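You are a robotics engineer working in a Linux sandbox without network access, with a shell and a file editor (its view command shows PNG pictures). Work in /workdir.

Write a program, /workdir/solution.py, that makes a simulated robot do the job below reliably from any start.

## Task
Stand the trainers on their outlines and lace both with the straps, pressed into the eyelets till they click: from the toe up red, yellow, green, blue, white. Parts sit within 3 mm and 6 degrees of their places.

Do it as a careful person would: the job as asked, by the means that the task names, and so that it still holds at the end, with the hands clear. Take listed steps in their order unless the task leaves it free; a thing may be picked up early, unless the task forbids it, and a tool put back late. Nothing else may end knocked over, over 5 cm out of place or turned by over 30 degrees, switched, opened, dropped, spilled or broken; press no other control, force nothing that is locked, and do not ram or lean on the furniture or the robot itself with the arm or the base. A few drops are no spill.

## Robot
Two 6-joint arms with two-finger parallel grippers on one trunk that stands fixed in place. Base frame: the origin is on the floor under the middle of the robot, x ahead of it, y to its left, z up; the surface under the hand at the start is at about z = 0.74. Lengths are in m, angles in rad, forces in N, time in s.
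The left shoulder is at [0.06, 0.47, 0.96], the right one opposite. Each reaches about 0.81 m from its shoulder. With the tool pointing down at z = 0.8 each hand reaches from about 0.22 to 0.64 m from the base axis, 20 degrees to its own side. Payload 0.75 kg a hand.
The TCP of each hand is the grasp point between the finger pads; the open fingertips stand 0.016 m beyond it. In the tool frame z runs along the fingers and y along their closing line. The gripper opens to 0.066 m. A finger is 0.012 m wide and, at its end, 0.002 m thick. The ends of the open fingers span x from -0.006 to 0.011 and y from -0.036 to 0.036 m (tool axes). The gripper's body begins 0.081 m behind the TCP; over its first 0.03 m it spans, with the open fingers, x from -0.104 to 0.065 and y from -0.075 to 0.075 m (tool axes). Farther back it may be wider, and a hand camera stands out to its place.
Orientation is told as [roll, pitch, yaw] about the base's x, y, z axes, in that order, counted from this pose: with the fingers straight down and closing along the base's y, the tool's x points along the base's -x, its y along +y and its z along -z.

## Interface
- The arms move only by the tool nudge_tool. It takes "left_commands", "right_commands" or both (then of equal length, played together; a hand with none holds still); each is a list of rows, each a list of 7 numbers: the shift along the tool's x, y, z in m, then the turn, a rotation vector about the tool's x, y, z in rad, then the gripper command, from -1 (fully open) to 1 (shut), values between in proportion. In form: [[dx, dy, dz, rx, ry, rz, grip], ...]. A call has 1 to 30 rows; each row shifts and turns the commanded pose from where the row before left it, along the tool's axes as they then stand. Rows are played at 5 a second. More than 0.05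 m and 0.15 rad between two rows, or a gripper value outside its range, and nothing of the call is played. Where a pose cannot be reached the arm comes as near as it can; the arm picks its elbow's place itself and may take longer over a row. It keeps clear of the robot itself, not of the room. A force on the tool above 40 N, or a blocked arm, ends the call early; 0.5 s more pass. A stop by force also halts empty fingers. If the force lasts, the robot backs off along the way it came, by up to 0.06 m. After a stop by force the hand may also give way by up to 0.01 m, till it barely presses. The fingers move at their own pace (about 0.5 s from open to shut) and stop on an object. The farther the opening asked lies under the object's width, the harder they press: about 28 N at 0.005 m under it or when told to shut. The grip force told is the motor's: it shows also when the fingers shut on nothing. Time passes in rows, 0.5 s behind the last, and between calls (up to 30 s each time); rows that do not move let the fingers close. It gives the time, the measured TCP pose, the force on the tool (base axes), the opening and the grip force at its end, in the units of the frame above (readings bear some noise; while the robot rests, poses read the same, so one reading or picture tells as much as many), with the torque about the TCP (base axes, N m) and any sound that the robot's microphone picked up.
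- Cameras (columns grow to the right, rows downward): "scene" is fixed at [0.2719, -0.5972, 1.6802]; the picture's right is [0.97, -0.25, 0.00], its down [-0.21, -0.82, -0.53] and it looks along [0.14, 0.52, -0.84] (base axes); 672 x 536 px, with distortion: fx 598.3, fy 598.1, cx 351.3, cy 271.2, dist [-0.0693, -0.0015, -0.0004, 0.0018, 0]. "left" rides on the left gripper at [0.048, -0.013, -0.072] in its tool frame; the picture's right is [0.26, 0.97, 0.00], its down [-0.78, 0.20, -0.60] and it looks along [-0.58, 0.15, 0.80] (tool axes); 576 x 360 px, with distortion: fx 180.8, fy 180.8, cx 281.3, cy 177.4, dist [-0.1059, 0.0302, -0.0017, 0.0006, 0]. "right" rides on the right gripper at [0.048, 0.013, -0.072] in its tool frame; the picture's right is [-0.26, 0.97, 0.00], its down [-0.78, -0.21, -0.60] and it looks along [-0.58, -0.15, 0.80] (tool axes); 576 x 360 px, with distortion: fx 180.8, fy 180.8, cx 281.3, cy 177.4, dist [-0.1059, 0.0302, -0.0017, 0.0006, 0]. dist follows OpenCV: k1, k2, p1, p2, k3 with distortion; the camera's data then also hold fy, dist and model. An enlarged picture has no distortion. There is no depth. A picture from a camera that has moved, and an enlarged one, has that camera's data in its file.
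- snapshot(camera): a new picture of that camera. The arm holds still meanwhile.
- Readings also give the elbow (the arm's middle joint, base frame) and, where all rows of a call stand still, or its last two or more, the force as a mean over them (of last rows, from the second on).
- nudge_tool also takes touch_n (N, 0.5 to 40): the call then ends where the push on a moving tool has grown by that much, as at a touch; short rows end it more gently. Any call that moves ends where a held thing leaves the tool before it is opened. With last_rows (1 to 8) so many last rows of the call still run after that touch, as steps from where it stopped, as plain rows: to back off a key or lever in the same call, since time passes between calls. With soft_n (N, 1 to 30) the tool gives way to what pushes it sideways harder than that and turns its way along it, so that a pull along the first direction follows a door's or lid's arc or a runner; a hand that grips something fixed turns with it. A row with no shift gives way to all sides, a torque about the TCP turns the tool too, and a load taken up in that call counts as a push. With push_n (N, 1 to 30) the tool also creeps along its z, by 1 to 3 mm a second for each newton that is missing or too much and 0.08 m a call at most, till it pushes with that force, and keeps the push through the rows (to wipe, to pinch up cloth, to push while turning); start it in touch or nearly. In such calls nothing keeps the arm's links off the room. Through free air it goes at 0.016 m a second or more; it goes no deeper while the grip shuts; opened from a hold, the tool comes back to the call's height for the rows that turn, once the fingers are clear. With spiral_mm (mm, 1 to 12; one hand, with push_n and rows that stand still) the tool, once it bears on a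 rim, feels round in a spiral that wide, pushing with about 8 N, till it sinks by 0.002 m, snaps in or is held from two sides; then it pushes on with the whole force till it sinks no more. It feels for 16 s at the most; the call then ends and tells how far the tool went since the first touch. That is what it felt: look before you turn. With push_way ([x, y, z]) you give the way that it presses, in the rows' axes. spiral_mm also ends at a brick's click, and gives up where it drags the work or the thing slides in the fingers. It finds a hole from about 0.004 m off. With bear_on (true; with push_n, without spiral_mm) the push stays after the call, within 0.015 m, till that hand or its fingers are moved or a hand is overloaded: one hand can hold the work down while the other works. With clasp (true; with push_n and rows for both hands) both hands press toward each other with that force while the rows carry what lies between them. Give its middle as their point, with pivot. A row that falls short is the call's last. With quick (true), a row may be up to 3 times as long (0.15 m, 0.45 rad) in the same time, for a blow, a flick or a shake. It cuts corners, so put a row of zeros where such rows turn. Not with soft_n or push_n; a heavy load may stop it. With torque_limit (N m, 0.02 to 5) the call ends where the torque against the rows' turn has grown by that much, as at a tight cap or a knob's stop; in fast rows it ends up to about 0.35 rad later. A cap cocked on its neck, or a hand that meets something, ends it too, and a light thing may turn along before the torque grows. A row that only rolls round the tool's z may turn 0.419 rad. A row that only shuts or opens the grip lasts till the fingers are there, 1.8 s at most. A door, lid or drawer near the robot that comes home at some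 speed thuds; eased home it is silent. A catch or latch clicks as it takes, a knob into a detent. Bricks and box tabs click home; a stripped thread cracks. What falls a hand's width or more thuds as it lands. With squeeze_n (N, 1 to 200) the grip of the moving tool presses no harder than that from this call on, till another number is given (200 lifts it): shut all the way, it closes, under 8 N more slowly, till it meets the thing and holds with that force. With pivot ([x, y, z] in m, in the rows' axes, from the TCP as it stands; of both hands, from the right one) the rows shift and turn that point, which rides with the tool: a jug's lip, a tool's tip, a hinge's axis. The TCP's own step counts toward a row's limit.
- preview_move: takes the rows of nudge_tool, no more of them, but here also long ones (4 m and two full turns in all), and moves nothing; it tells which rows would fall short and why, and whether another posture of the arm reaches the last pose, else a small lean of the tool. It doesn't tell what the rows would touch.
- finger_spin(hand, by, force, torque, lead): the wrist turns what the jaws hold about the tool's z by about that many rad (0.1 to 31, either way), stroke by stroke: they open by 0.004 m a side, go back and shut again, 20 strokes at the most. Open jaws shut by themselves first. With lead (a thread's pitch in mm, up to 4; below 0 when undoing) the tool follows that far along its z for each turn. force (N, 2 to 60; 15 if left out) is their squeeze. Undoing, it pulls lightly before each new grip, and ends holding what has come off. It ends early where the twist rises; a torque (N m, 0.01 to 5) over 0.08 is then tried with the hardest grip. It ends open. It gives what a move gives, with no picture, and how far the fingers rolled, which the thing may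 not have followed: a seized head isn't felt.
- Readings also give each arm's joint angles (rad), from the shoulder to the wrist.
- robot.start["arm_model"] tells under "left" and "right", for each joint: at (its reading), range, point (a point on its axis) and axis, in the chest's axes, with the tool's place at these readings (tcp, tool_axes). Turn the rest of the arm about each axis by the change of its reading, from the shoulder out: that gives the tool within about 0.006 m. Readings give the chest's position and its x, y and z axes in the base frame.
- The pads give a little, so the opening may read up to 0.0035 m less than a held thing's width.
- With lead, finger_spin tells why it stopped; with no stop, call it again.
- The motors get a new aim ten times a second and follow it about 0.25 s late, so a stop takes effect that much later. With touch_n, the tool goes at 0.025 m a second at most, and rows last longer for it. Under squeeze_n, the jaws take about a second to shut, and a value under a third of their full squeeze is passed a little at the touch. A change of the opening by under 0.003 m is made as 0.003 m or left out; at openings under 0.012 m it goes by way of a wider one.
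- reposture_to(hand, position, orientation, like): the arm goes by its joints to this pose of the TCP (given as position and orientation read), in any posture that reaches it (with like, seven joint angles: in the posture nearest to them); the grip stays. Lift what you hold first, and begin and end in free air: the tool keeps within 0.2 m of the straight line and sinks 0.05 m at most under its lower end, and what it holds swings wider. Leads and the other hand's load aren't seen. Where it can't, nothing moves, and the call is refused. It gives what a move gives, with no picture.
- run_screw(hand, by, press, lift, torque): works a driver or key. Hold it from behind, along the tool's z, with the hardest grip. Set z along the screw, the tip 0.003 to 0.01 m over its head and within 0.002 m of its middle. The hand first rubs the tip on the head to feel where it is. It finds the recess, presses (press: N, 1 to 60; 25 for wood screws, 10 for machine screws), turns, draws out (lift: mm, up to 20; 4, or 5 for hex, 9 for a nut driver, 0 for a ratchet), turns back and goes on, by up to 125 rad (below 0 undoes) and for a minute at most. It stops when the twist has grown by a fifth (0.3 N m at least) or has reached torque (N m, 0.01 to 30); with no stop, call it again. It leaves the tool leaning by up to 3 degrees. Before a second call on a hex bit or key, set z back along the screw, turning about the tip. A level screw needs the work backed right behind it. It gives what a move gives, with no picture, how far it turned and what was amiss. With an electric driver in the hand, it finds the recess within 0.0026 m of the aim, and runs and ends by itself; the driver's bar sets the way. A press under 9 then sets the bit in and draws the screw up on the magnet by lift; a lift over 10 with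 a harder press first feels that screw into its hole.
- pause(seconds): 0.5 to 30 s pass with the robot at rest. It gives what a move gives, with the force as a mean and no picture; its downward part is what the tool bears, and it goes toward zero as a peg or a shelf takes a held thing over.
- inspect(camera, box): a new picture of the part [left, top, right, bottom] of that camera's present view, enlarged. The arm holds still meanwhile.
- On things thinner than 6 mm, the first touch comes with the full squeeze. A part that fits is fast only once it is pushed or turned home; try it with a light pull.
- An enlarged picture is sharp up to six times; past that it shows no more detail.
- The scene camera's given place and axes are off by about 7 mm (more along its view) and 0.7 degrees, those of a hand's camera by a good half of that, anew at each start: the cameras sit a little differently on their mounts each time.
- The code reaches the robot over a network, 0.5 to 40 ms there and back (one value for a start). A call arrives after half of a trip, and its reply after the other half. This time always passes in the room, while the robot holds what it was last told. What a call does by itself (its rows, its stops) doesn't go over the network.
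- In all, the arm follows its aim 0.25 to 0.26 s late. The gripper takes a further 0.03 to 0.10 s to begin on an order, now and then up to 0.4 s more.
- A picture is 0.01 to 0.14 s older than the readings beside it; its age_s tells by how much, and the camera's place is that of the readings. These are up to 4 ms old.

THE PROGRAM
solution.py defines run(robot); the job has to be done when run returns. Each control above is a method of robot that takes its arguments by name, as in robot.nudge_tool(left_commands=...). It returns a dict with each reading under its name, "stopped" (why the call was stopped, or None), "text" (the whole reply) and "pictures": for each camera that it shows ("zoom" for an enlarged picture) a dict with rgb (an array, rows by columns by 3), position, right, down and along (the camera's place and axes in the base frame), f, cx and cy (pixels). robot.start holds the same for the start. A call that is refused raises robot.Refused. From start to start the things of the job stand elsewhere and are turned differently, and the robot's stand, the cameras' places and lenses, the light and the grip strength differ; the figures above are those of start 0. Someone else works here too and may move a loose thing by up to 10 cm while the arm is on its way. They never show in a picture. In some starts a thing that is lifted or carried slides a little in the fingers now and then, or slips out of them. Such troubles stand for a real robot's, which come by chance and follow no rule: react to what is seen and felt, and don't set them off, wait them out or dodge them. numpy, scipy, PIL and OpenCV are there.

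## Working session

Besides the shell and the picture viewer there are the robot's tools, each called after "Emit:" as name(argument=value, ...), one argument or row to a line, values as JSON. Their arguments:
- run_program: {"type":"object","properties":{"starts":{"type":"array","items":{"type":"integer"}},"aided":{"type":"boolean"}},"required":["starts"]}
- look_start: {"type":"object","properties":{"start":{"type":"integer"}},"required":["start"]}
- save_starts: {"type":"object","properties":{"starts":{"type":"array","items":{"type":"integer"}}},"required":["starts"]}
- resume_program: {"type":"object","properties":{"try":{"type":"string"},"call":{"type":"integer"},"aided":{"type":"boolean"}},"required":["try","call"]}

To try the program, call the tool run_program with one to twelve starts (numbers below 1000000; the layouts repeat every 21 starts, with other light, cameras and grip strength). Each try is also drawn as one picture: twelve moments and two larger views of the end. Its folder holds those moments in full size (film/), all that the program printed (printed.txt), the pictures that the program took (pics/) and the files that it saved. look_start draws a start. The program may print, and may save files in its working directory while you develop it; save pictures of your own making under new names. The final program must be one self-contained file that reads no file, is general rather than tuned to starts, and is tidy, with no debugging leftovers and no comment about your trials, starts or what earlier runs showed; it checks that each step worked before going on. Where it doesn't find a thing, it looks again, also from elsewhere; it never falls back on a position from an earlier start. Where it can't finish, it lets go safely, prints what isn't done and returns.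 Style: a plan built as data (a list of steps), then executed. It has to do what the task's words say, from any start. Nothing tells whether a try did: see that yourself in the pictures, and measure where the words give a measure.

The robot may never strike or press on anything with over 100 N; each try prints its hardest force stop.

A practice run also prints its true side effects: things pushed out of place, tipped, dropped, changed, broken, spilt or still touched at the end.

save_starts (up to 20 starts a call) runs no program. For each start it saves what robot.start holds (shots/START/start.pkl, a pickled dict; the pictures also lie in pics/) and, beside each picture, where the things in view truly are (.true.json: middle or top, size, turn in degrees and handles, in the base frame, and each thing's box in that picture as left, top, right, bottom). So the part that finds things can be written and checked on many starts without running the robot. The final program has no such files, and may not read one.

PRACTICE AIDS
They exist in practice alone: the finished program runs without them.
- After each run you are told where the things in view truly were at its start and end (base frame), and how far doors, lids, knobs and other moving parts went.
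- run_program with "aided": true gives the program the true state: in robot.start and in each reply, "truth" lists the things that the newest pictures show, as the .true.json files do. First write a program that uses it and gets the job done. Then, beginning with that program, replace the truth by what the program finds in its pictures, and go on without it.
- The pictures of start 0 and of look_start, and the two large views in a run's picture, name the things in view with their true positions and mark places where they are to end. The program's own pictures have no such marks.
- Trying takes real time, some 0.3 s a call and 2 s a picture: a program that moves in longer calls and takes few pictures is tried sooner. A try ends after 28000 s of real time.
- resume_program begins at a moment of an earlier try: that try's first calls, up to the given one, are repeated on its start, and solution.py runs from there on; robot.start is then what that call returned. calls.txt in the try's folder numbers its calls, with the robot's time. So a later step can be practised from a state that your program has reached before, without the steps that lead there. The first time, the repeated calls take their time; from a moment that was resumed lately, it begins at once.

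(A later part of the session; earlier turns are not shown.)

View /workdir/tmp/m.png

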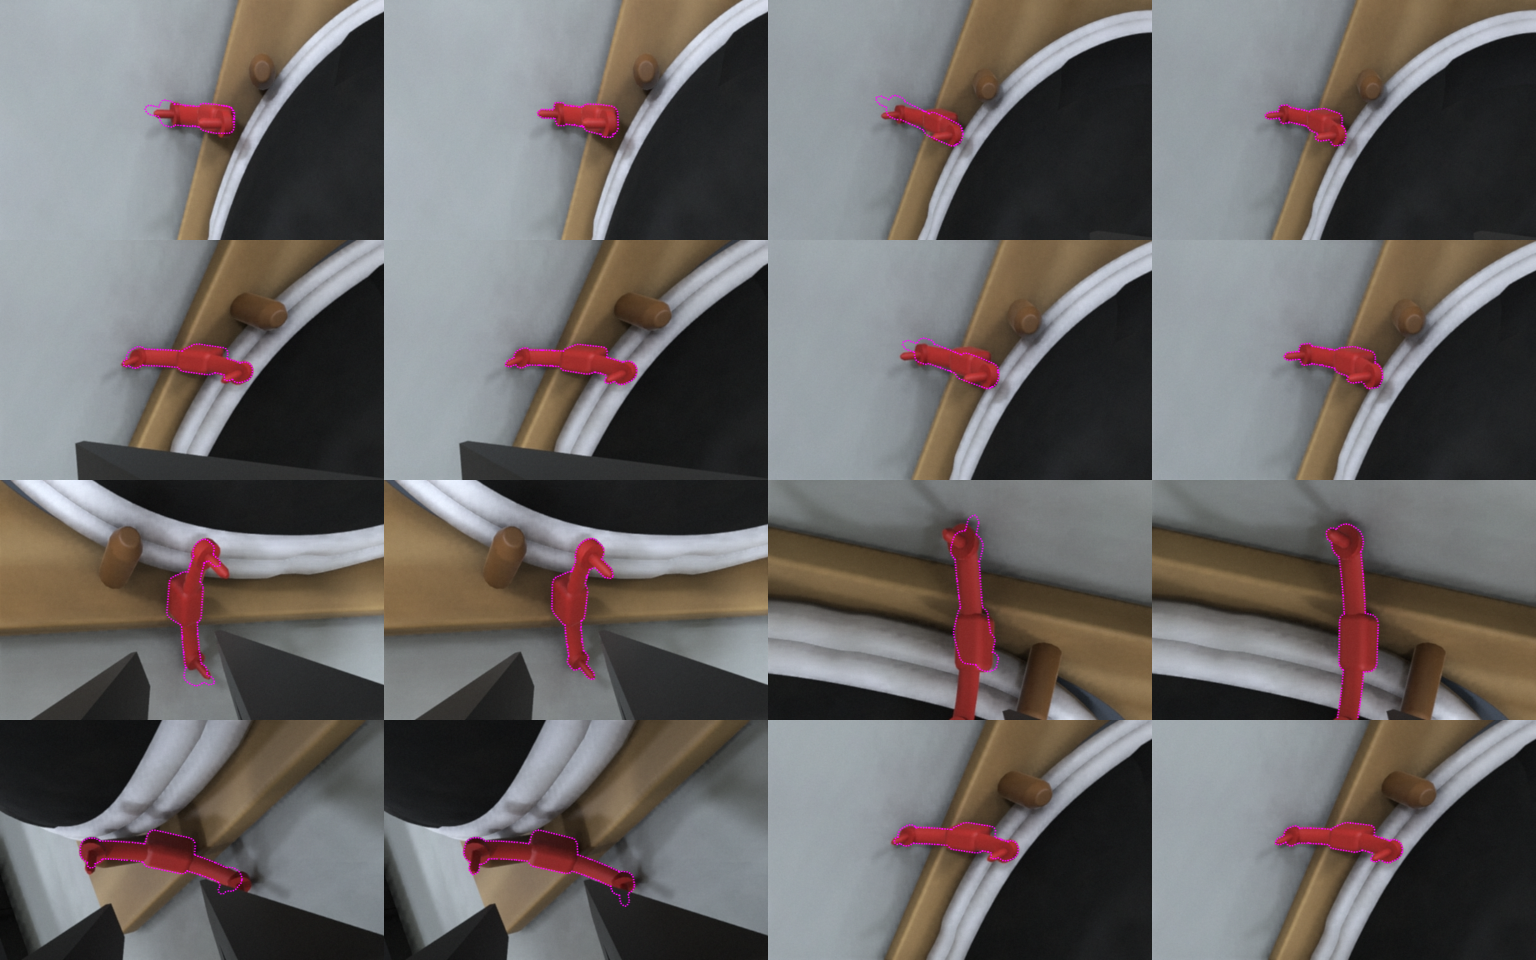

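```bash
cd /workdir; ls; ls src; wc -l src/*; cmp solution.py tmp/solution_v2.py && echo same
```

```text
dev
pics
runs
shots
solution.py
src
start0
tmp
10_geometry.py
20_shapes.py
30_vision.py
40_arm.py
50_calibration.py
60_spotting.py
70_trainer.py
75_grasps.py
80_strap.py
90_main.py
   115 src/10_geometry.py
   177 src/20_shapes.py
   276 src/30_vision.py
   370 src/40_arm.py
    46 src/50_calibration.py
   194 src/60_spotting.py
   201 src/70_trainer.py
    91 src/75_grasps.py
   530 src/80_strap.py
   152 src/90_main.py
  2152 total
same
```

```bash
cd /workdir; cat src/60_spotting.py
```

```text
# --------------------------------------------------------- the table's top

def at_rest(height, rolls, pitches, yaws):
    """Poses of a strap whose block is at a height, for all these angles in degrees."""
    return [flat(0, 0, height, yaw * DEG) @ pose(rot(Y * pitch * DEG) @ rot(X * roll * DEG)) @ shift(-BLOCK)
            for roll in rolls for pitch in pitches for yaw in yaws]


LYING = pose(rot(X * 90 * DEG), Z * (TABLE + BLOCK_HALF[1]))
RESTS = np.array(at_rest(LYING[2, 3], [90], [0], range(0, 360, 8))
                 + at_rest(RACK + BLOCK[2], [0], [0], np.arange(0, 180, 7.5)))
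FALLEN = np.array([*RESTS, *at_rest(BOARD + BLOCK_HALF[1], [90], [0], range(0, 360, 8)),
                   *at_rest(TABLE + BLOCK_HALF[2], [180], [0], range(0, 180, 8)),
                   *at_rest(TABLE + 0.012, [90], [-18, 18], range(0, 360, 12)),
                   *at_rest(RACK + 0.02, [0], [25], range(0, 360, 12)),
                   *at_rest(RACK + 0.027, [0], [45, 65], range(0, 360, 12))])
TUMBLED = np.array([rest for height in (0.04, 0.065, 0.09, 0.11, 0.13) for rest in at_rest(
    TABLE + height, (0, 45, 90, 135, 180), (-25, 0, 25), range(0, 360, 15))])
SURROUNDINGS = np.vstack([circle(24) * radius for radius in (0.025, 0.045)])


def square(size):
    return np.ones((int(size) | 1,) * 2, np.uint8)


def is_lying(strap):
    return abs(strap[..., 2, 1]) > 0.7


def colour_at(picture, uv):
    levels = {colour: sample(picture.layer(colour), uv[None])[0, 0] for colour in COLOURS}
    levels["white"] = 0.2
    return max(levels, key=levels.get)


def ridges(picture, colour, width):
    """The picture's things of a colour that are narrower than so many pixels."""
    return cv2.morphologyEx(picture.layer(colour), cv2.MORPH_TOPHAT, square(width)) * (picture.hidden == 0)


def specks(picture, colour, scale):
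    """The pixels at which something of this colour and about a block's size stands out."""
    relief = ridges(picture, colour, 0.022 * scale) / 0.2
    if colour == "white":
        layer = picture.layer(colour)
        usual = cv2.medianBlur(np.uint8(255 * np.clip(layer, 0, 1)), min(int(0.03 * scale) | 1, 199))
        relief = np.clip(layer - np.float32(usual) / 255, 0, 0.2 * relief) / 0.07
    heat = blur(cv2.morphologyEx(np.minimum(relief, 2), cv2.MORPH_OPEN, square(3.5 * MM * scale)), 3 * MM * scale)
    return np.argwhere((heat == cv2.dilate(heat, square(0.014 * scale))) & (heat > 0.5))[:, ::-1]


def spot_straps(picture, colour, near, radius, rests):
    """For each thin thing of this colour near a point: a score and the likeliest poses at rest."""
    white = colour == "white"
    scale = picture.f / max(picture.local(near)[2], 0.05)
    peaks = specks(picture, colour, scale)
    peaks = peaks[np.linalg.norm((picture.on_level(peaks, near[2]) - near)[:, :2], axis=1) < radius]
    relief = blur(ridges(picture, colour, (0.007 if white else 0.022) * scale), 0.4 * MM * scale)
    full = 0.02 + (0.27 * picture.layer(colour) if white else 0.55 * relief)
    middles = np.array([lump.mean(0) for lump in STRAPS[colour].lumps])
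    middles = np.array([carry(rest, middles) for rest in rests]) + Z * white * 2 * MM
    blocks = middles[:, 0]
    nudges = lattice([-4 * MM] * 2, [4 * MM] * 2, 1.2 * MM) * scale
    weights = np.ones(middles.shape[:2])
    weights[np.ix_(rests[:, 2, 2] > 0.9, [2, 7])] = 0
    weights[:, 0] = not white
    found = []
    for peak in peaks:
        if colour_at(picture, peak) != colour:
            continue
        places = picture.on_level(np.tile(peak, (len(rests), 1)), blocks[:, 2])
        inside = picture.project(middles + (places - blocks)[:, None])
        along = unit(inside[:, [1]] - inside[:, [6]]) * 8 * MM * scale
        across = along[..., ::-1] * [1, -1]
        band = inside[:, [4, 9]]
        beside = np.hstack([band + across, band - across, inside[:, [1]] + along, inside[:, [6]] - along])
        on, off = (sample(relief, uv.reshape(1, -1, 2) + nudges[:, None]).reshape(len(nudges), *uv.shape[:2])
                   for uv in (inside, beside))
        on, off = (np.minimum(levels / full[peak[1], peak[0]], 1) for levels in (on, off))
        scores = (on * weights).sum(2) / weights.sum(1) - 0.7 * off.mean(2) - 0.3 * off.max(2)
        best = np.argsort(-scores.max(0))[:4 + len(rests) // 100]
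        places = picture.on_level(peak + nudges[scores.argmax(0)[best]], blocks[best, 2])
        found.append((scores.max(), [shift(p - blocks[k]) @ rests[k] for p, k in zip(places, best)]))
    found.sort(key=lambda entry: -entry[0])
    return [(score, poses) for k, (score, poses) in enumerate(found)
            if score > 0.3 and all(gap(poses[0], other[0]) > 0.03 for _, other in found[:k])]


def fit_resting(picture, colour, guesses, disturbed=False):
    """The best fit from these guesses; unless it was disturbed, a strap lies flat or stands upright."""
    fits = []
    for guess in guesses:
        level = abs(guess[2, 1:3]).max() > np.cos(7 * DEG)
        if level:
            doubt = spread([5, 10, 5], [1.5, 8, 1.5]) if is_lying(guess) else spread([5, 5, 6], [2, 4, 8])
            fits.append((0.04, Fit(picture, STRAPS[colour], colour, guess, doubt, 2.5 * MM)))
        if disturbed or not level:
            fits.append((0, Fit(picture, STRAPS[colour], colour, guess, spread(8, [15, 8, 8]), 2.5 * MM)))
    return max(fits, key=lambda entry: entry[0] + entry[1].support)[1]


def fit_threaded(picture, colour, guesses):
    """The best fit from these guesses of a strap whose pins are hidden in the eyelets."""
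    return max((Fit(picture, SEATED[colour], colour, guess, spread(5, 4), 2 * MM) for guess in guesses),
               key=lambda fit: fit.support)


def fit_held(picture, colour, guess, doubt):
    """Fit a strap that the fingers hold; if that is unclear, start from nearby too."""
    best = Fit(picture, STRAPS[colour], colour, guess, doubt, 2 * MM)
    starts = [(shift(picture.pose[:3, 1] * sign * off * MM) @ guess, doubt, 1.2 * MM)
              for off in (1.5, 3, 4.5, 6) for sign in (1, -1)]
    starts += [(turned(guess, Y * pitch * DEG), 4 * doubt, 7 * MM) for pitch in (0, 20, -20, 40, -40)]
    for start in starts:
        if best.support < 0.7:
            best = max(best, Fit(picture, STRAPS[colour], colour, *start), key=lambda fit: fit.support)
    return best


def has_ends(picture, colour, strap):
    """Whether what looks like a strap ends at its heads, as a streak of light does not."""
    heads, beyond = (
        sample(picture.layer(colour), picture.project(carry(strap, np.array(
            [X * end * (PIN_SPAN[colour] / 2 + more) + lattice([-MM, -MM, MM], [MM, MM, 3 * MM], MM)
             for end in (-1, 1)])))).mean(1) for more in (0, 8 * MM))
    return abs(heads - beyond).max() > 0.08


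class Kerbs:
    """The edges of the racks and the board near a point, from a picture taken over it."""

    def __init__(self, picture, point):
        self.low = point[:2] - 0.05
        top, foot = (Map(picture, self.low, self.low + 0.1, height, MM).layer("wood") for height in (RACK, TABLE))
        wood = cv2.morphologyEx(np.uint8(np.minimum(top, foot) > 0.5), cv2.MORPH_OPEN, square(5))
        inside, outside = (np.minimum(cv2.distanceTransform(mask, cv2.DIST_L2, 3), 50) for mask in (wood, 1 - wood))
        self.depths = (inside - outside) * MM

    def inside(self, points):
        """How far within the wood's edge these points are, seen from above."""
        return sample(self.depths, ((points[:, :2] - self.low) / MM)[None])[0]

    def intrusion(self, points):
        return np.minimum(self.inside(points), RACK - points[:, 2]).max()


class Ground:
    """How high things may stand, judged by where the cameras see bare table or wood."""

    LOW, HIGH, SPACING = np.array([0.0, -0.7]), np.array([1.0, 0.8]), 5 * MM

    def __init__(self, picture, board):
        x, y = np.meshgrid(*(np.arange(a, b, self.SPACING) for a, b in zip(self.LOW, self.HIGH)))
        self.cells, self.heights = np.dstack([x, y, np.full_like(x, TABLE)]), np.full(x.shape, 0.15, np.float32)
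        self.picture = picture
        around = lattice([-0.3, -0.3, TABLE - BOARD], [0.15, 0.3, TABLE - BOARD], 0.01)
        self.bare = self.carve(picture, carry(board, around[(around[:, 0] < -0.19) | (abs(around[:, 1]) > 0.16)]))

    def carve(self, picture, probes):
        """Lower the heights by a picture in which these points are mostly bare; returns what is bare in it."""
        r, g, b = cv2.split(np.log(blur(picture.rgb.astype(np.float32), 2) + 10))
        tones = np.dstack([g, r - b, g - (r + b) / 2])
        smooth = picture.hidden == 0
        for layer in (r, g, b):
            smooth &= np.hypot(*np.gradient(layer)) < 0.009
        count, patch = cv2.connectedComponents(
            cv2.morphologyEx(smooth.astype(np.uint8), cv2.MORPH_OPEN, square(5)), connectivity=4)
        area = np.bincount(patch.ravel())
        tone = np.array([np.bincount(patch.ravel(), layer.ravel()) / area for layer in cv2.split(tones)]).T
        uv = picture.project(probes)
        column, row = uv[picture.shows(uv)].astype(int).T
        votes = np.bincount(patch[row, column], 1 - picture.layer("wood")[row, column], count)
        table_tone = tone[1 + votes[1:].argmax()]
        alike = (area > 1500) & (abs(tone - table_tone - [-0.3, 0, 0]) < [0.42, 0.04, 0.02]).all(1)
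        alike[0] = False
        wood = cv2.inRange(tones, table_tone + [-0.7, 0.22, 0.005], table_tone + [0.5, 0.82, 0.115]) // 255
        wood = cv2.morphologyEx(wood, cv2.MORPH_OPEN, square(9))
        table = cv2.dilate(alike[patch].astype(np.uint8), square(7))
        bare = cv2.morphologyEx(table | wood, cv2.MORPH_CLOSE, square(31))
        heights = np.full_like(self.heights, 0.15)
        for height in np.arange(0.142, 0.01, -0.01):
            heights[picture.sees(bare, self.cells + Z * height)] = height
        heights = cv2.morphologyEx(heights, cv2.MORPH_OPEN, square(3))
        heights[picture.sees(wood, self.cells + Z * (RACK - TABLE))] = RACK - TABLE + 0.016
        heights[picture.sees(table, self.cells)] = 0
        self.heights = np.minimum(self.heights, blur(cv2.dilate(heights, square(3)), 0.8))
        return bare

    def height(self, points):
        return sample(self.heights, ((points[:, :2] - self.LOW) / self.SPACING)[None])[0]

    def surrounds(self, point):
        """The share of bare ground in a ring round a point."""
        return self.picture.sees(self.bare, (point + SURROUNDINGS)[None]).mean()
```

```bash
cd /workdir; cat src/80_strap.py | sed -n 1,290p
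```

```text
# ------------------------------------------------------------------ straps

class Strap:
    """One strap on its way from the table into its trainer's eyelets."""

    def __init__(self, trainer, colour):
        self.trainer, self.colour, self.arm, self.cell = trainer, colour, trainer.arm, trainer.cell
        self.name = f"{colour} strap of the {trainer.name}"
        self.solid, self.row = STRAPS[colour], COLOURS.index(colour)
        self.pose = self.held = self.kerbs = self.lever_way = None
        self.across = OUTLINES_APART / 2
        self.jams, self.clicks_before, self.tried, self.laid = 0, 0, [], []
        self.disturbed = self.eyelets_seen = self.eyelets_missing = False

    @property
    def seat(self):
        """The strap's pose once it has clicked in."""
        return self.trainer.pose @ self.trainer.seats[self.colour]

    @property
    def rests(self):
        return FALLEN if self.disturbed else RESTS

    # Finding it

    def is_fair_game(self, strap):
        """Whether a place is within this arm's share of the table; only what fell can be on the board."""
        x, y, z = between(self.trainer.place, strap)[:3] * [1, self.arm.side, 1]
        on_board = abs(x) < 0.17 and y < 0.06
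        return y > -(self.across if z < 0.035 else 0.06) and x < 0.24 and (self.disturbed or not on_board)

    def is_over_trainer(self):
        return self.pose is not None and (abs(between(self.trainer.place, self.pose)[:3] - 0.13 * Z)
                                          < [0.17, 0.07, 0.095]).all()

    def is_at_seat(self, strap, within=6 * MM):
        return gap(self.seat, strap) < within and min(
            angle(self.seat, end) for end in (strap, strap @ HALF_TURN)) < 14 * DEG

    def is_in_eyelets(self, strap):
        """Whether its pins are in the eyelets, where a loose strap leans toward the toe."""
        off = between(self.seat, strap if strap[:3, 0] @ self.seat[:3, 0] > 0 else strap @ HALF_TURN)
        return np.linalg.norm(off[:3]) < 8 * MM and abs(off[3]) < 45 * DEG and np.hypot(*off[4:]) < 14 * DEG

    def trainer_under(self, strap):
        """The trainer's pose if the strap, at this pose, is fast in it."""
        return shift(strap[:3, 3] - carry(self.seat, SEAT_SLIP)) @ self.trainer.pose

    def look_at_seat(self):
        """Fit the strap in its eyelets; if it stands there, that also tells where the trainer is."""
        picture = self.arm.look(carry(self.seat, self.solid.points), 0.018)
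        picture.evens_out_light = False
        moved = slide(picture, self.solid, self.colour, self.seat, 0.007)
        moved = picture.pose[:3, :2] @ moved / picture.pixels_per_metre(self.seat[:3, 3])
        fit = fit_threaded(picture, self.colour, [self.seat, shift(moved) @ self.seat, self.seat @ LEANING])
        if fit.support > 0.6 and self.is_at_seat(fit.pose, 9 * MM):
            self.trainer.pose = self.trainer_under(fit.pose)
        return fit

    def is_seated(self, fit=None):
        fit = fit or self.look_at_seat()
        return fit.support > 0.25 and self.is_at_seat(fit.pose)

    def scene_hints(self, afresh):
        """Where the scene camera suggests such a strap, the likeliest first."""
        scene, hints = self.cell.survey(afresh), []
        near = carry(self.trainer.place_in_scene, [-0.05, self.arm.side * 0.17, TABLE - BOARD])
        for score, guesses in spot_straps(scene, self.colour, near, 0.45, self.rests):
            strap = inverse(self.trainer.to_scene) @ guesses[0]
            if self.is_fair_game(strap) and len(hints) < 10:
                score += fit_resting(scene, self.colour, guesses[:3]).support
                score += 0.2 * self.cell.ground.surrounds(guesses[0][:3, 3])
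                outward = self.arm.side * between(self.trainer.place, strap)[1]
                hints.append((score + 3 * min(outward, 0.04), strap[:3, 3]))
        return [place for _, place in sorted(hints, key=lambda hint: -hint[0])]

    def places_to_look(self):
        """Where it last was, where the scene camera suggests, and then all round; with the ways it may rest there."""
        on_trainer = self.seat[:3, 3], TUMBLED
        if self.is_over_trainer():
            yield on_trainer
        if self.pose is None:
            yield from ((place, self.rests) for place in self.scene_hints(False)[:1])
        else:
            yield np.r_[self.pose[:2, 3], TABLE], self.rests
        yield from ((place, self.rests) for place in self.scene_hints(True)[:3])
        if self.disturbed:
            yield on_trainer
        for x, y in ((0.12, 0.18), (0.08, 0.35), (-0.07, 0.33), (-0.07, 0.17), (-0.24, 0.33),
                     (-0.24, 0.15), (-0.25, -0.03), (-0.1, 0), (0.1, 0)):
            yield carry(self.trainer.place, [x, self.arm.side * y, TABLE - BOARD]), self.rests

    def confirm(self, picture, guesses):
        """Take a closer look at what may be the strap; True if it is."""
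        if self.jams and gap(guesses[0], self.pose) < 0.03:
            guesses = guesses + [turned(self.pose, -X * roll * DEG) for roll in (0, 12, 25)]
        fit = fit_resting(picture, self.colour, guesses, self.disturbed)
        if fit.support < 0.4:
            return False
        picture = self.arm.look(fit.pose[:3, 3], 0.05)
        fit = fit_resting(picture, self.colour, [fit.pose], self.disturbed)
        if fit.support < 0.6 or fit.count < 60 or not has_ends(picture, self.colour, fit.pose):
            return False
        self.pose, self.kerbs = fit.pose, Kerbs(picture, fit.pose[:3, 3])
        self.look_round()
        return True

    def scan(self, place, radius, probes):
        """Learn from the hand's camera what stands round a place; the probes are points that are mostly bare."""
        to_scene = self.trainer.to_scene
        picture = self.arm.look(place, radius)
        picture.pose = to_scene @ picture.pose
        self.cell.ground.carve(picture, carry(to_scene, probes))

    def look_round(self):
        """See what stands round a strap on the table or a rack, where the scene camera cannot."""
        place, points = self.pose[:3, 3], carry(self.trainer.to_scene @ self.pose, self.solid.points)
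        if place[2] < RACK + 0.02 and self.cell.ground.height(points).max() > 0.06:
            self.scan(place, 0.14, place + (0.6 if self.is_on_table() else 1.6) * SURROUNDINGS)

    def hover_over(self, place):
        away = place - self.arm.shoulder
        return self.arm.view(place, 10 * DEG, np.arctan2(away[1], away[0]), 0.2, lead=10 * DEG)

    def seek_near(self, place, rests):
        """Look down on a place; True if the strap is there or thereabouts."""
        if not self.hover_over(place):
            return False
        for radius in (0.05, 0.14):
            picture = self.arm.look(place, radius)
            for _, guesses in spot_straps(picture, self.colour, place, radius + 0.04, rests)[:4]:
                if self.is_fair_game(guesses[0]) and self.confirm(picture, guesses):
                    return True
        return False

    def find(self):
        """Find the strap, on this arm's half of the table if it is there."""
        if self.is_over_trainer() and self.trainer.view():
            fit = self.look_at_seat()
            if self.is_seated(fit):
                self.pose = self.seat
                return
            if fit.support > 0.5 and self.is_in_eyelets(fit.pose):
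                self.pose = fit.pose
                return
        for across in (self.across, 0.18):
            self.across = across
            if any(self.seek_near(*spot) for spot in self.places_to_look()):
                return
        raise Failed(f"the {self.name} was not found")

    def track(self):
        """Measure the resting strap again from close by; False if it is no longer there."""
        picture = self.arm.look(carry(self.pose, self.solid.points), 0.012)
        block = carry(self.pose, BLOCK)
        moved = picture.project(block) + slide(picture, self.solid, self.colour, self.pose, 0.009)
        guess = shift(picture.on_level([moved], block[2])[0] - block) @ self.pose
        if self.is_in_eyelets(self.pose):
            fit = fit_threaded(picture, self.colour, [guess])
        else:
            fit = fit_resting(picture, self.colour, [guess], self.disturbed)
        if fit.support < 0.5:
            return False
        self.pose = fit.pose
        return True

    # Taking it

    def trouble(self, tip):
        """How badly the hand would sit at a pose: near the arm's limits, or deep in what may stand there."""
        if tip[2, 2] > -np.cos(57 * DEG):
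            return np.inf
        strain = self.arm.strain(tip) + self.arm.strain(tip @ shift(-Z * 0.045))
        if strain == np.inf:
            return strain
        points = carry(self.trainer.to_scene @ tip, REACHING)
        room = points[:, 2] - TABLE - self.cell.ground.height(points)
        return 0.15 * strain + 10 * np.maximum(0.008 - room, 0).sum()

    def lacing_strain(self, held):
        return sum(self.arm.strain(shift(Z * height) @ self.seat @ held) for height in (0, 0.03))

    def lacing_grasps(self):
        """The grasps that can set this strap into its eyelets, each with its cost."""
        costs = {grasp: grasp.cost + 0.3 * self.lacing_strain(grasp.held) for grasp in GRASPS[self.colour]
                 if grasp.laces}
        return {grasp: cost for grasp, cost in costs.items() if cost < np.inf}

    def cheapest_free(self, options):
        """Of options (cost, tips, ...), the cheapest at whose tips the arm keeps clear of the robot itself."""
        def is_free(tip):
            if len(blocked) > 40 or any(gap(tip, other) < 0.02 and angle(tip, other) < 0.25 for other in blocked):
                return False
            if self.arm.is_free(tip @ shift(-Z * 0.045), shift(-Z * 0.003) @ tip):
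                return True
            blocked.append(tip)
            return False

        blocked = []
        for option in sorted((option for option in options if option[0] < np.inf), key=lambda option: option[0]):
            if all(map(is_free, option[1])):
                return option
        raise Failed(f"the {self.name} is out of reach")

    def rolls(self, strap, held):
        """Poses of the tip that roll a jammed strap a little farther over, as far as the hand can go."""
        most = min(16 * DEG, 55 * DEG + np.arcsin(strap[2, 1]))
        tips = (turned(strap, -X * roll) @ held for roll in np.linspace(0, most, 9)[1:])
        return list(takewhile(lambda tip: self.trouble(tip) < np.inf, tips))

    def lever_cost(self, strap, grasp):
        """How ill a fork or poke suits: it should roll the strap over the rack, always the same way, within reach."""
        if grasp in POKES:
            return -4.45 if strap[2, 1] < -0.2 else np.inf
        cost = -0.1 * len(self.rolls(strap, grasp.tip))
        if self.lever_way is not None:
            return cost - 2 - 2 * (self.lever_way @ strap[:3, 1] > 0)
        ahead = carry(strap, lattice([-0.03, 0.008, 0], [0.03, 0.03, 0], 0.004))
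        return (cost - 2 - 3 * (self.kerbs.inside(ahead) > 0).mean()
                + min(self.trouble(turned(strap, -X * 40 * DEG) @ grasp.tip), 1))

    def choose_grasp(self):
        """The best grasp; the strap's pose is turned end for end if that suits it."""
        def option(strap, grasp, cost):
            tip = strap @ grasp.tip
            cost += self.trouble(tip)
            if cost < np.inf:
                if self.kerbs and strap[2, 3] < TABLE + 0.011:
                    intrusion = self.kerbs.intrusion(carry(tip, FINGER_ENDS[grasp.width]))
                    cost += np.interp(intrusion / MM, [-2.5, 1.5, 14], [0, 0.8, 25])
                cost += (0.5 + 0.2 * cost) * sum(gap(tip, other) < 0.01 and angle(tip, other) < 25 * DEG
                                                 for other in self.tried)
                if grasp in FORKS + POKES:
                    cost += self.lever_cost(strap, grasp) - 0.5 * (self.jams - 1)
            return cost, [tip], strap, grasp

        costs = self.lacing_grasps()
        if not self.is_at_seat(self.pose):
            narrowest = 0.012 if self.is_in_eyelets(self.pose) else 0
            costs |= {grasp: grasp.cost for grasp in GRASPS[self.colour] if not grasp.laces and grasp.width > narrowest}
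        if self.jams and self.is_on_rack() and self.pose[2, 2] > 0.72:
            costs |= {grasp: grasp.cost for grasp in FORKS + POKES}
        ends = [self.seat] if self.is_at_seat(self.pose) else [self.pose, self.pose @ HALF_TURN]
        _, _, self.pose, grasp = self.cheapest_free(option(strap, *entry) for strap in ends for entry in costs.items())
        return grasp

    def close_in(self, grasp, opening):
        """Bring the fingers to the strap, looking as they go; False if that did not work."""
        arm = self.arm
        arm.set_opening(opening)
        for back, go in ((0.045, arm.travel), (0.024, arm.move), (0.013, arm.move), (0.009, arm.move)):
            if attempt(go, self.pose @ grasp.tip @ shift(-Z * back)) or not self.track():
                return False
            miss = np.hypot(*between(self.pose @ grasp.tip, arm.tip)[:2])
            if back < 0.02 and miss < 1.6 * MM:
                break
        if miss > 4 * MM:
            return False
        target = shift(-Z * MM) @ self.pose @ grasp.tip @ shift(Z * 0.5 * MM)
        arm.follow(arm.line(target, 0.004), rest=1, learn=False)
        return True

    def pinch(self, grasp):
        """Shut the fingers on the strap; False if that did not work."""
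        arm = self.arm
        if not self.close_in(grasp, grasp.width + PLAY):
            return False
        arm.work_fingers(0)
        self.held = grasp.held
        return arm.holds() and grasp.width - 3 * MM < arm.opening < max(grasp.width + 1.5 * MM, 8.5 * MM)

    def check_hold(self, doubt=spread([0.5, 1, 1], [4, 1.5, 1.5]), also=()):
        """See how the strap sits in the fingers; the picture, or None if it has gone."""
        arm = self.arm
        self.pose = arm.tip @ inverse(self.held)
        if not arm.holds():
            return None
        picture = arm.look(np.vstack([carry(self.pose, self.solid.points), *also]), 0.008)
        picture.evens_out_light = False
        fit = fit_held(picture, self.colour, self.pose, doubt)
        if fit.support > 0.4:
            self.pose = fit.pose
            self.held = inverse(self.pose) @ arm.tip
        picture.hide(self.solid, self.pose)
        return picture

    def is_on_table(self):
        return self.pose[2, 3] < RACK - 0.006

    def is_on_rack(self):
```

```bash
cd /workdir; cat src/80_strap.py | sed -n 290,540p
```

```text
    def is_on_rack(self):
        return -0.006 < self.pose[2, 3] - RACK < 0.012

    def lift(self):
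        """Pull gently upward for as long as the strap comes along; False if it is jammed or has gone."""
        arm = self.arm
        if self.is_over_trainer():
            arm.ease(0.01 * unit(self.pose[:3, 2] * [1, 1, 0] + 0.5 * Z), 0.004)
        for _ in range(5):
            rise = arm.ease(Z * min(0.03 + 0.003 * self.jams, 0.045), 0.008)
            if rise < 0.004 or not arm.holds():
                break
            if rise > 0.02:
                return self.check_hold(spread([1, 2, 2], [8, 3, 3])) is not None
        self.jams += self.is_on_rack()
        return False

    def lever(self):
        """Roll the hand, with the block between the fingers, and push it sideways."""
        arm, self.lever_way = self.arm, self.pose[:3, 1]
        tips = self.rolls(self.pose, inverse(self.pose) @ arm.tip) or [arm.tip]
        arm.follow([arm.joints_for(tip) for tip in tips], rest=1, learn=False)
        arm.shove(unit(self.pose[:3, :3] @ [0, 1, -0.15]))

    def poke(self, grasp):
        """Push a strap that already leans farther over, with the shut fingers."""
        arm = self.arm
        if self.close_in(grasp, 0):
            arm.shove(unit(self.pose[:3, 1] + arm.tip[:3, 2]))
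            arm.ease(-0.02 * arm.tip[:3, 2], 0.008)

    def drag(self, grasp):
        """Draw a strap that is hard to get at over the table, toward open ground."""
        def clutter(way):
            passed = [carry(self.trainer.to_scene @ shift(way * part) @ self.pose, self.solid.points)
                      for part in (0.3, 0.6, 1)]
            return (self.cell.ground.height(np.vstack(passed)).mean()
                    + 0.002 * self.trouble(shift(way) @ self.pose @ grasp.tip))

        start = self.arm.tip
        self.arm.ease(min(0.035 * circle(16), key=clutter), 0.006)
        self.pose = shift((self.arm.tip - start)[:3, 3] * [1, 1, 0]) @ self.pose

    def take(self):
        """Pinch the strap and, unless it stands in its eyelets, lift it; False if that did not work."""
        grasp = self.choose_grasp()
        tip, jams = self.pose @ grasp.tip, self.jams
        if grasp in POKES:
            self.poke(grasp)
        pinched = grasp not in POKES and self.pinch(grasp)
        if len(self.tried) > 2 and self.is_on_table() and self.arm.grip == 1:
            self.drag(grasp)
        if pinched:
            self.disturbed = True
            if grasp in FORKS and self.jams > 1:
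                self.lever()
            if self.is_at_seat(self.pose) or self.lift():
                return True
        if self.jams == jams:
            self.tried.append(tip)
        return False

    def ways_to_lay(self, place, yaw):
        """Poses in which the held strap can be left, each with a toll: on its side, or about to keel over."""
        turns = [(toll, flat(*place, yaw) @ pose(rot(X * roll * DEG)) @ end)
                 for roll, toll in ((90, 0), (55, 0.3), (125, 0.3), (30, 0.4)) for end in (np.eye(4), HALF_TURN)]
        anyhow = frame(-Z, heading(yaw), place) @ inverse(self.held)
        for toll, strap in turns + [(2.0, anyhow)]:
            lowest = min(carry(strap, self.solid.points)[:, 2].min(), (strap @ self.held)[2, 3])
            yield toll, shift(Z * (TABLE - lowest)) @ strap

    def bare_places(self):
        """Places near the board where the table has been seen bare, each with a toll."""
        for x, y in lattice([-0.28, 0.03], [-0.02, 0.24], 0.036):
            place = carry(self.trainer.place, [x, self.arm.side * y, 0]) * [1, 1, 0]
            around = carry(self.trainer.to_scene, place + np.vstack([circle(12) * r for r in (0.015, 0.03, 0.045)]))
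            clutter = 30 * self.cell.ground.height(around).mean()
            used = sum(np.linalg.norm(place - other) < 0.05 for other in self.laid)
            if clutter < 0.5:
                yield place, clutter + 0.1 * np.hypot(x + 0.1, y - 0.13) + 0.2 * used

    def places_aside(self):
        """Ways to leave the held strap on bare table, where it can be taken for lacing even if it rolls a little."""
        grasps = self.lacing_grasps()
        for (place, place_toll), yaw in product(self.bare_places(), np.arange(0, 360, 20) * DEG):
            lying = flat(*place, yaw) @ LYING
            cost, again = min(((cost + self.trouble(end @ grasp.tip), end @ grasp.tip)
                               for grasp, cost in grasps.items() for end in (lying, lying @ HALF_TURN)),
                              key=lambda entry: entry[0])
            for toll, strap in self.ways_to_lay(place, yaw) if cost < np.inf else ():
                tips = [shift(-0.015 * unit(place)) @ again, strap @ self.held]
                yield cost + place_toll + toll + self.trouble(tips[1]), tips, strap

    def put_aside(self):
        """Leave the held strap where it can be taken for lacing; whether its pose is still known."""
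        arm = self.arm
        middle = carry(self.trainer.place, [-0.16, arm.side * 0.12, TABLE - BOARD])
        if len(list(self.bare_places())) < 25 and self.hover_over(middle):
            self.scan(middle, 0.17, middle + 1.6 * SURROUNDINGS)
        _, _, strap = self.cheapest_free(self.places_aside())
        arm.travel(shift(Z * 0.02) @ strap @ self.held)
        self.laid.append(strap[:3, 3] * [1, 1, 0])
        self.jams, self.tried, self.kerbs, self.lever_way = 0, [], None, None
        if self.check_hold() is None:
            return False
        arm.follow(arm.line(shift(-Z * MM) @ strap @ self.held, 0.005), rest=1, learn=False)
        self.pose = arm.tip @ inverse(self.held)
        self.pose[2, 3] = strap[2, 3]
        arm.release()
        return abs(strap[2, 1]) > 0.98 and abs(strap[2, 0]) < 0.03

    # Lacing it

    def is_fit_to_lace(self):
        """Whether the strap is held squarely, by its block's ends, with the eyelets to come in view."""
        slant = np.arctan2(-self.held[1, 2], -self.held[2, 2])
        return (38 * DEG < slant < 69 * DEG and abs(self.held[0, 1]) > np.cos(10 * DEG) and self.held[1, 3] < 2 * MM
                and self.arm.opening > 0.012 and self.lacing_strain(self.held) < np.inf)

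    def measure(self):
        """See the held strap and the eyelets together; its shift and turn from its seat, or None."""
        trainer = self.trainer
        picture = self.check_hold(also=carry(trainer.pose, trainer.eyelets.pairs[self.row:self.row + 3]))
        if picture is None:
            return None
        for guess in [trainer.pose] + [self.trainer_under(self.pose)] * (self.clicks > 0):
            fit = trainer.fit(picture, guess, spread(4, 0.7))
            self.eyelets_seen = fit.support > 0.55 and fit.count > 20 and between(trainer.place, fit.pose)[2] < 8 * MM
            if self.eyelets_seen:
                trainer.pose, self.eyelets_missing = fit.pose, False
                break
        return between(self.seat, self.pose)

    def lead_to(self, before, above, go=None, **options):
        """Move the held strap to a place before and above its seat, in millimetres, and measure."""
        (go or self.arm.move)(self.seat @ shift(MM * np.array([0, before, above])) @ self.held, **options)
        return self.measure()

    def line_up(self):
        """Bring the pins to just over the eyelets; False if the strap has gone or sits badly."""
        for before, above in ((4, 17), (0, 12), (0, 11), (0, 10.5), (0, 10)):
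            off = self.lead_to(before, above, stride=0.004)
            if off is None or not self.is_fit_to_lace():
                return False
            if self.eyelets_seen and np.hypot(*off[:2]) < 1.3 * MM and abs(off[5]) < 1.5 * DEG:
                break
        return not self.eyelets_missing

    @property
    def clicks(self):
        """1 once this strap has clicked in, -1 if another one has popped out instead."""
        return self.arm.clicks - self.clicks_before

    def press(self, force):
        """Push the threaded strap straight down, firmly and in one go."""
        arm = self.arm
        arm.play([arm.aim + arm.leads_for(-Z * force, arm.joints)] * 2)
        arm.rest()

    def withstands_pull(self, aside):
        """Try the strap with a light pull, up and aside, and ease off again if it stays in."""
        start, clicks = self.arm.tip, self.clicks
        self.arm.ease(Z * 0.008 + aside, 0.004)
        off = self.measure()
        if off is not None and self.eyelets_seen:
            fast = off[2] < (3 if self.clicks > 0 else 0.7) * MM
        else:
            fast = self.clicks > 0
        if fast:
            self.arm.ease(-Z * (max((self.arm.tip - start)[2, 3], 0) + MM), 0.004)
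            if self.measure() is not None and not self.eyelets_seen and self.clicks >= clicks:
                self.trainer.pose = self.trainer_under(self.pose)
        return fast and self.clicks >= clicks

    def secure(self):
        """Try the pressed strap and let go; False, with the strap drawn out, if it is not fast.

        The last strap also serves to draw the trainer into the middle of its outline.
        """
        trainer, aside = self.trainer, np.zeros(3)
        for _ in range(4):
            if not self.withstands_pull(aside):
                self.arm.ease(Z * 0.008, 0.004)
                return False
            if len(trainer.laced) < len(COLOURS) - 1 or np.linalg.norm(trainer.way_home()) < 1.3 * MM:
                break
            aside = 0.5 * aside + trainer.way_home()
        self.arm.release()
        return True

    def thread(self):
        """Lower the pins into the eyelets and press the strap home; False if that did not work.

        A strap that already stands in them counts as fast unless it is seen or heard to come out.
        """
        self.clicks_before = self.arm.clicks
        if self.is_at_seat(self.pose):
            self.press(24)
            self.clicks_before = self.arm.clicks - 1
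            if self.secure():
                return True
        self.eyelets_missing, self.clicks_before = True, self.arm.clicks
        if self.lead_to(12, 26, self.arm.travel) is None:
            return False
        for force in (20, 22, 24, 24, 28):
            if not self.line_up() or self.clicks < 0:
                return False
            if self.eyelets_seen:
                self.clicks_before = self.arm.clicks
            off = self.lead_to(0, -1.5, stride=0.003, learn=False)
            if off is None:
                return False
            threaded = np.hypot(*off[:2]) < 2.6 * MM and off[2] < 4 * MM and abs(off[3]) < 8 * DEG
            self.press(force if threaded else 0)
            if self.secure():
                return True
        return False

    def lace(self):
        """Take the strap, set it into its eyelets and press it home; it is laid aside if another one pops out."""
        known = False
        for _ in range(14):
            if not known:
                self.find()
            taken = self.take()
            if taken and self.is_fit_to_lace() and self.thread():
                self.trainer.laced.append(self.colour)
                return
            known = False
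            if taken and self.arm.holds():
                known = self.put_aside()
                if self.eyelets_missing:
                    self.eyelets_missing = known = False
                    self.trainer.stand()
            if self.arm.grip == 1:
                self.arm.release()
            if self.cell.has_popped():
                return
        raise Failed(f"the {self.name} is not laced")
```

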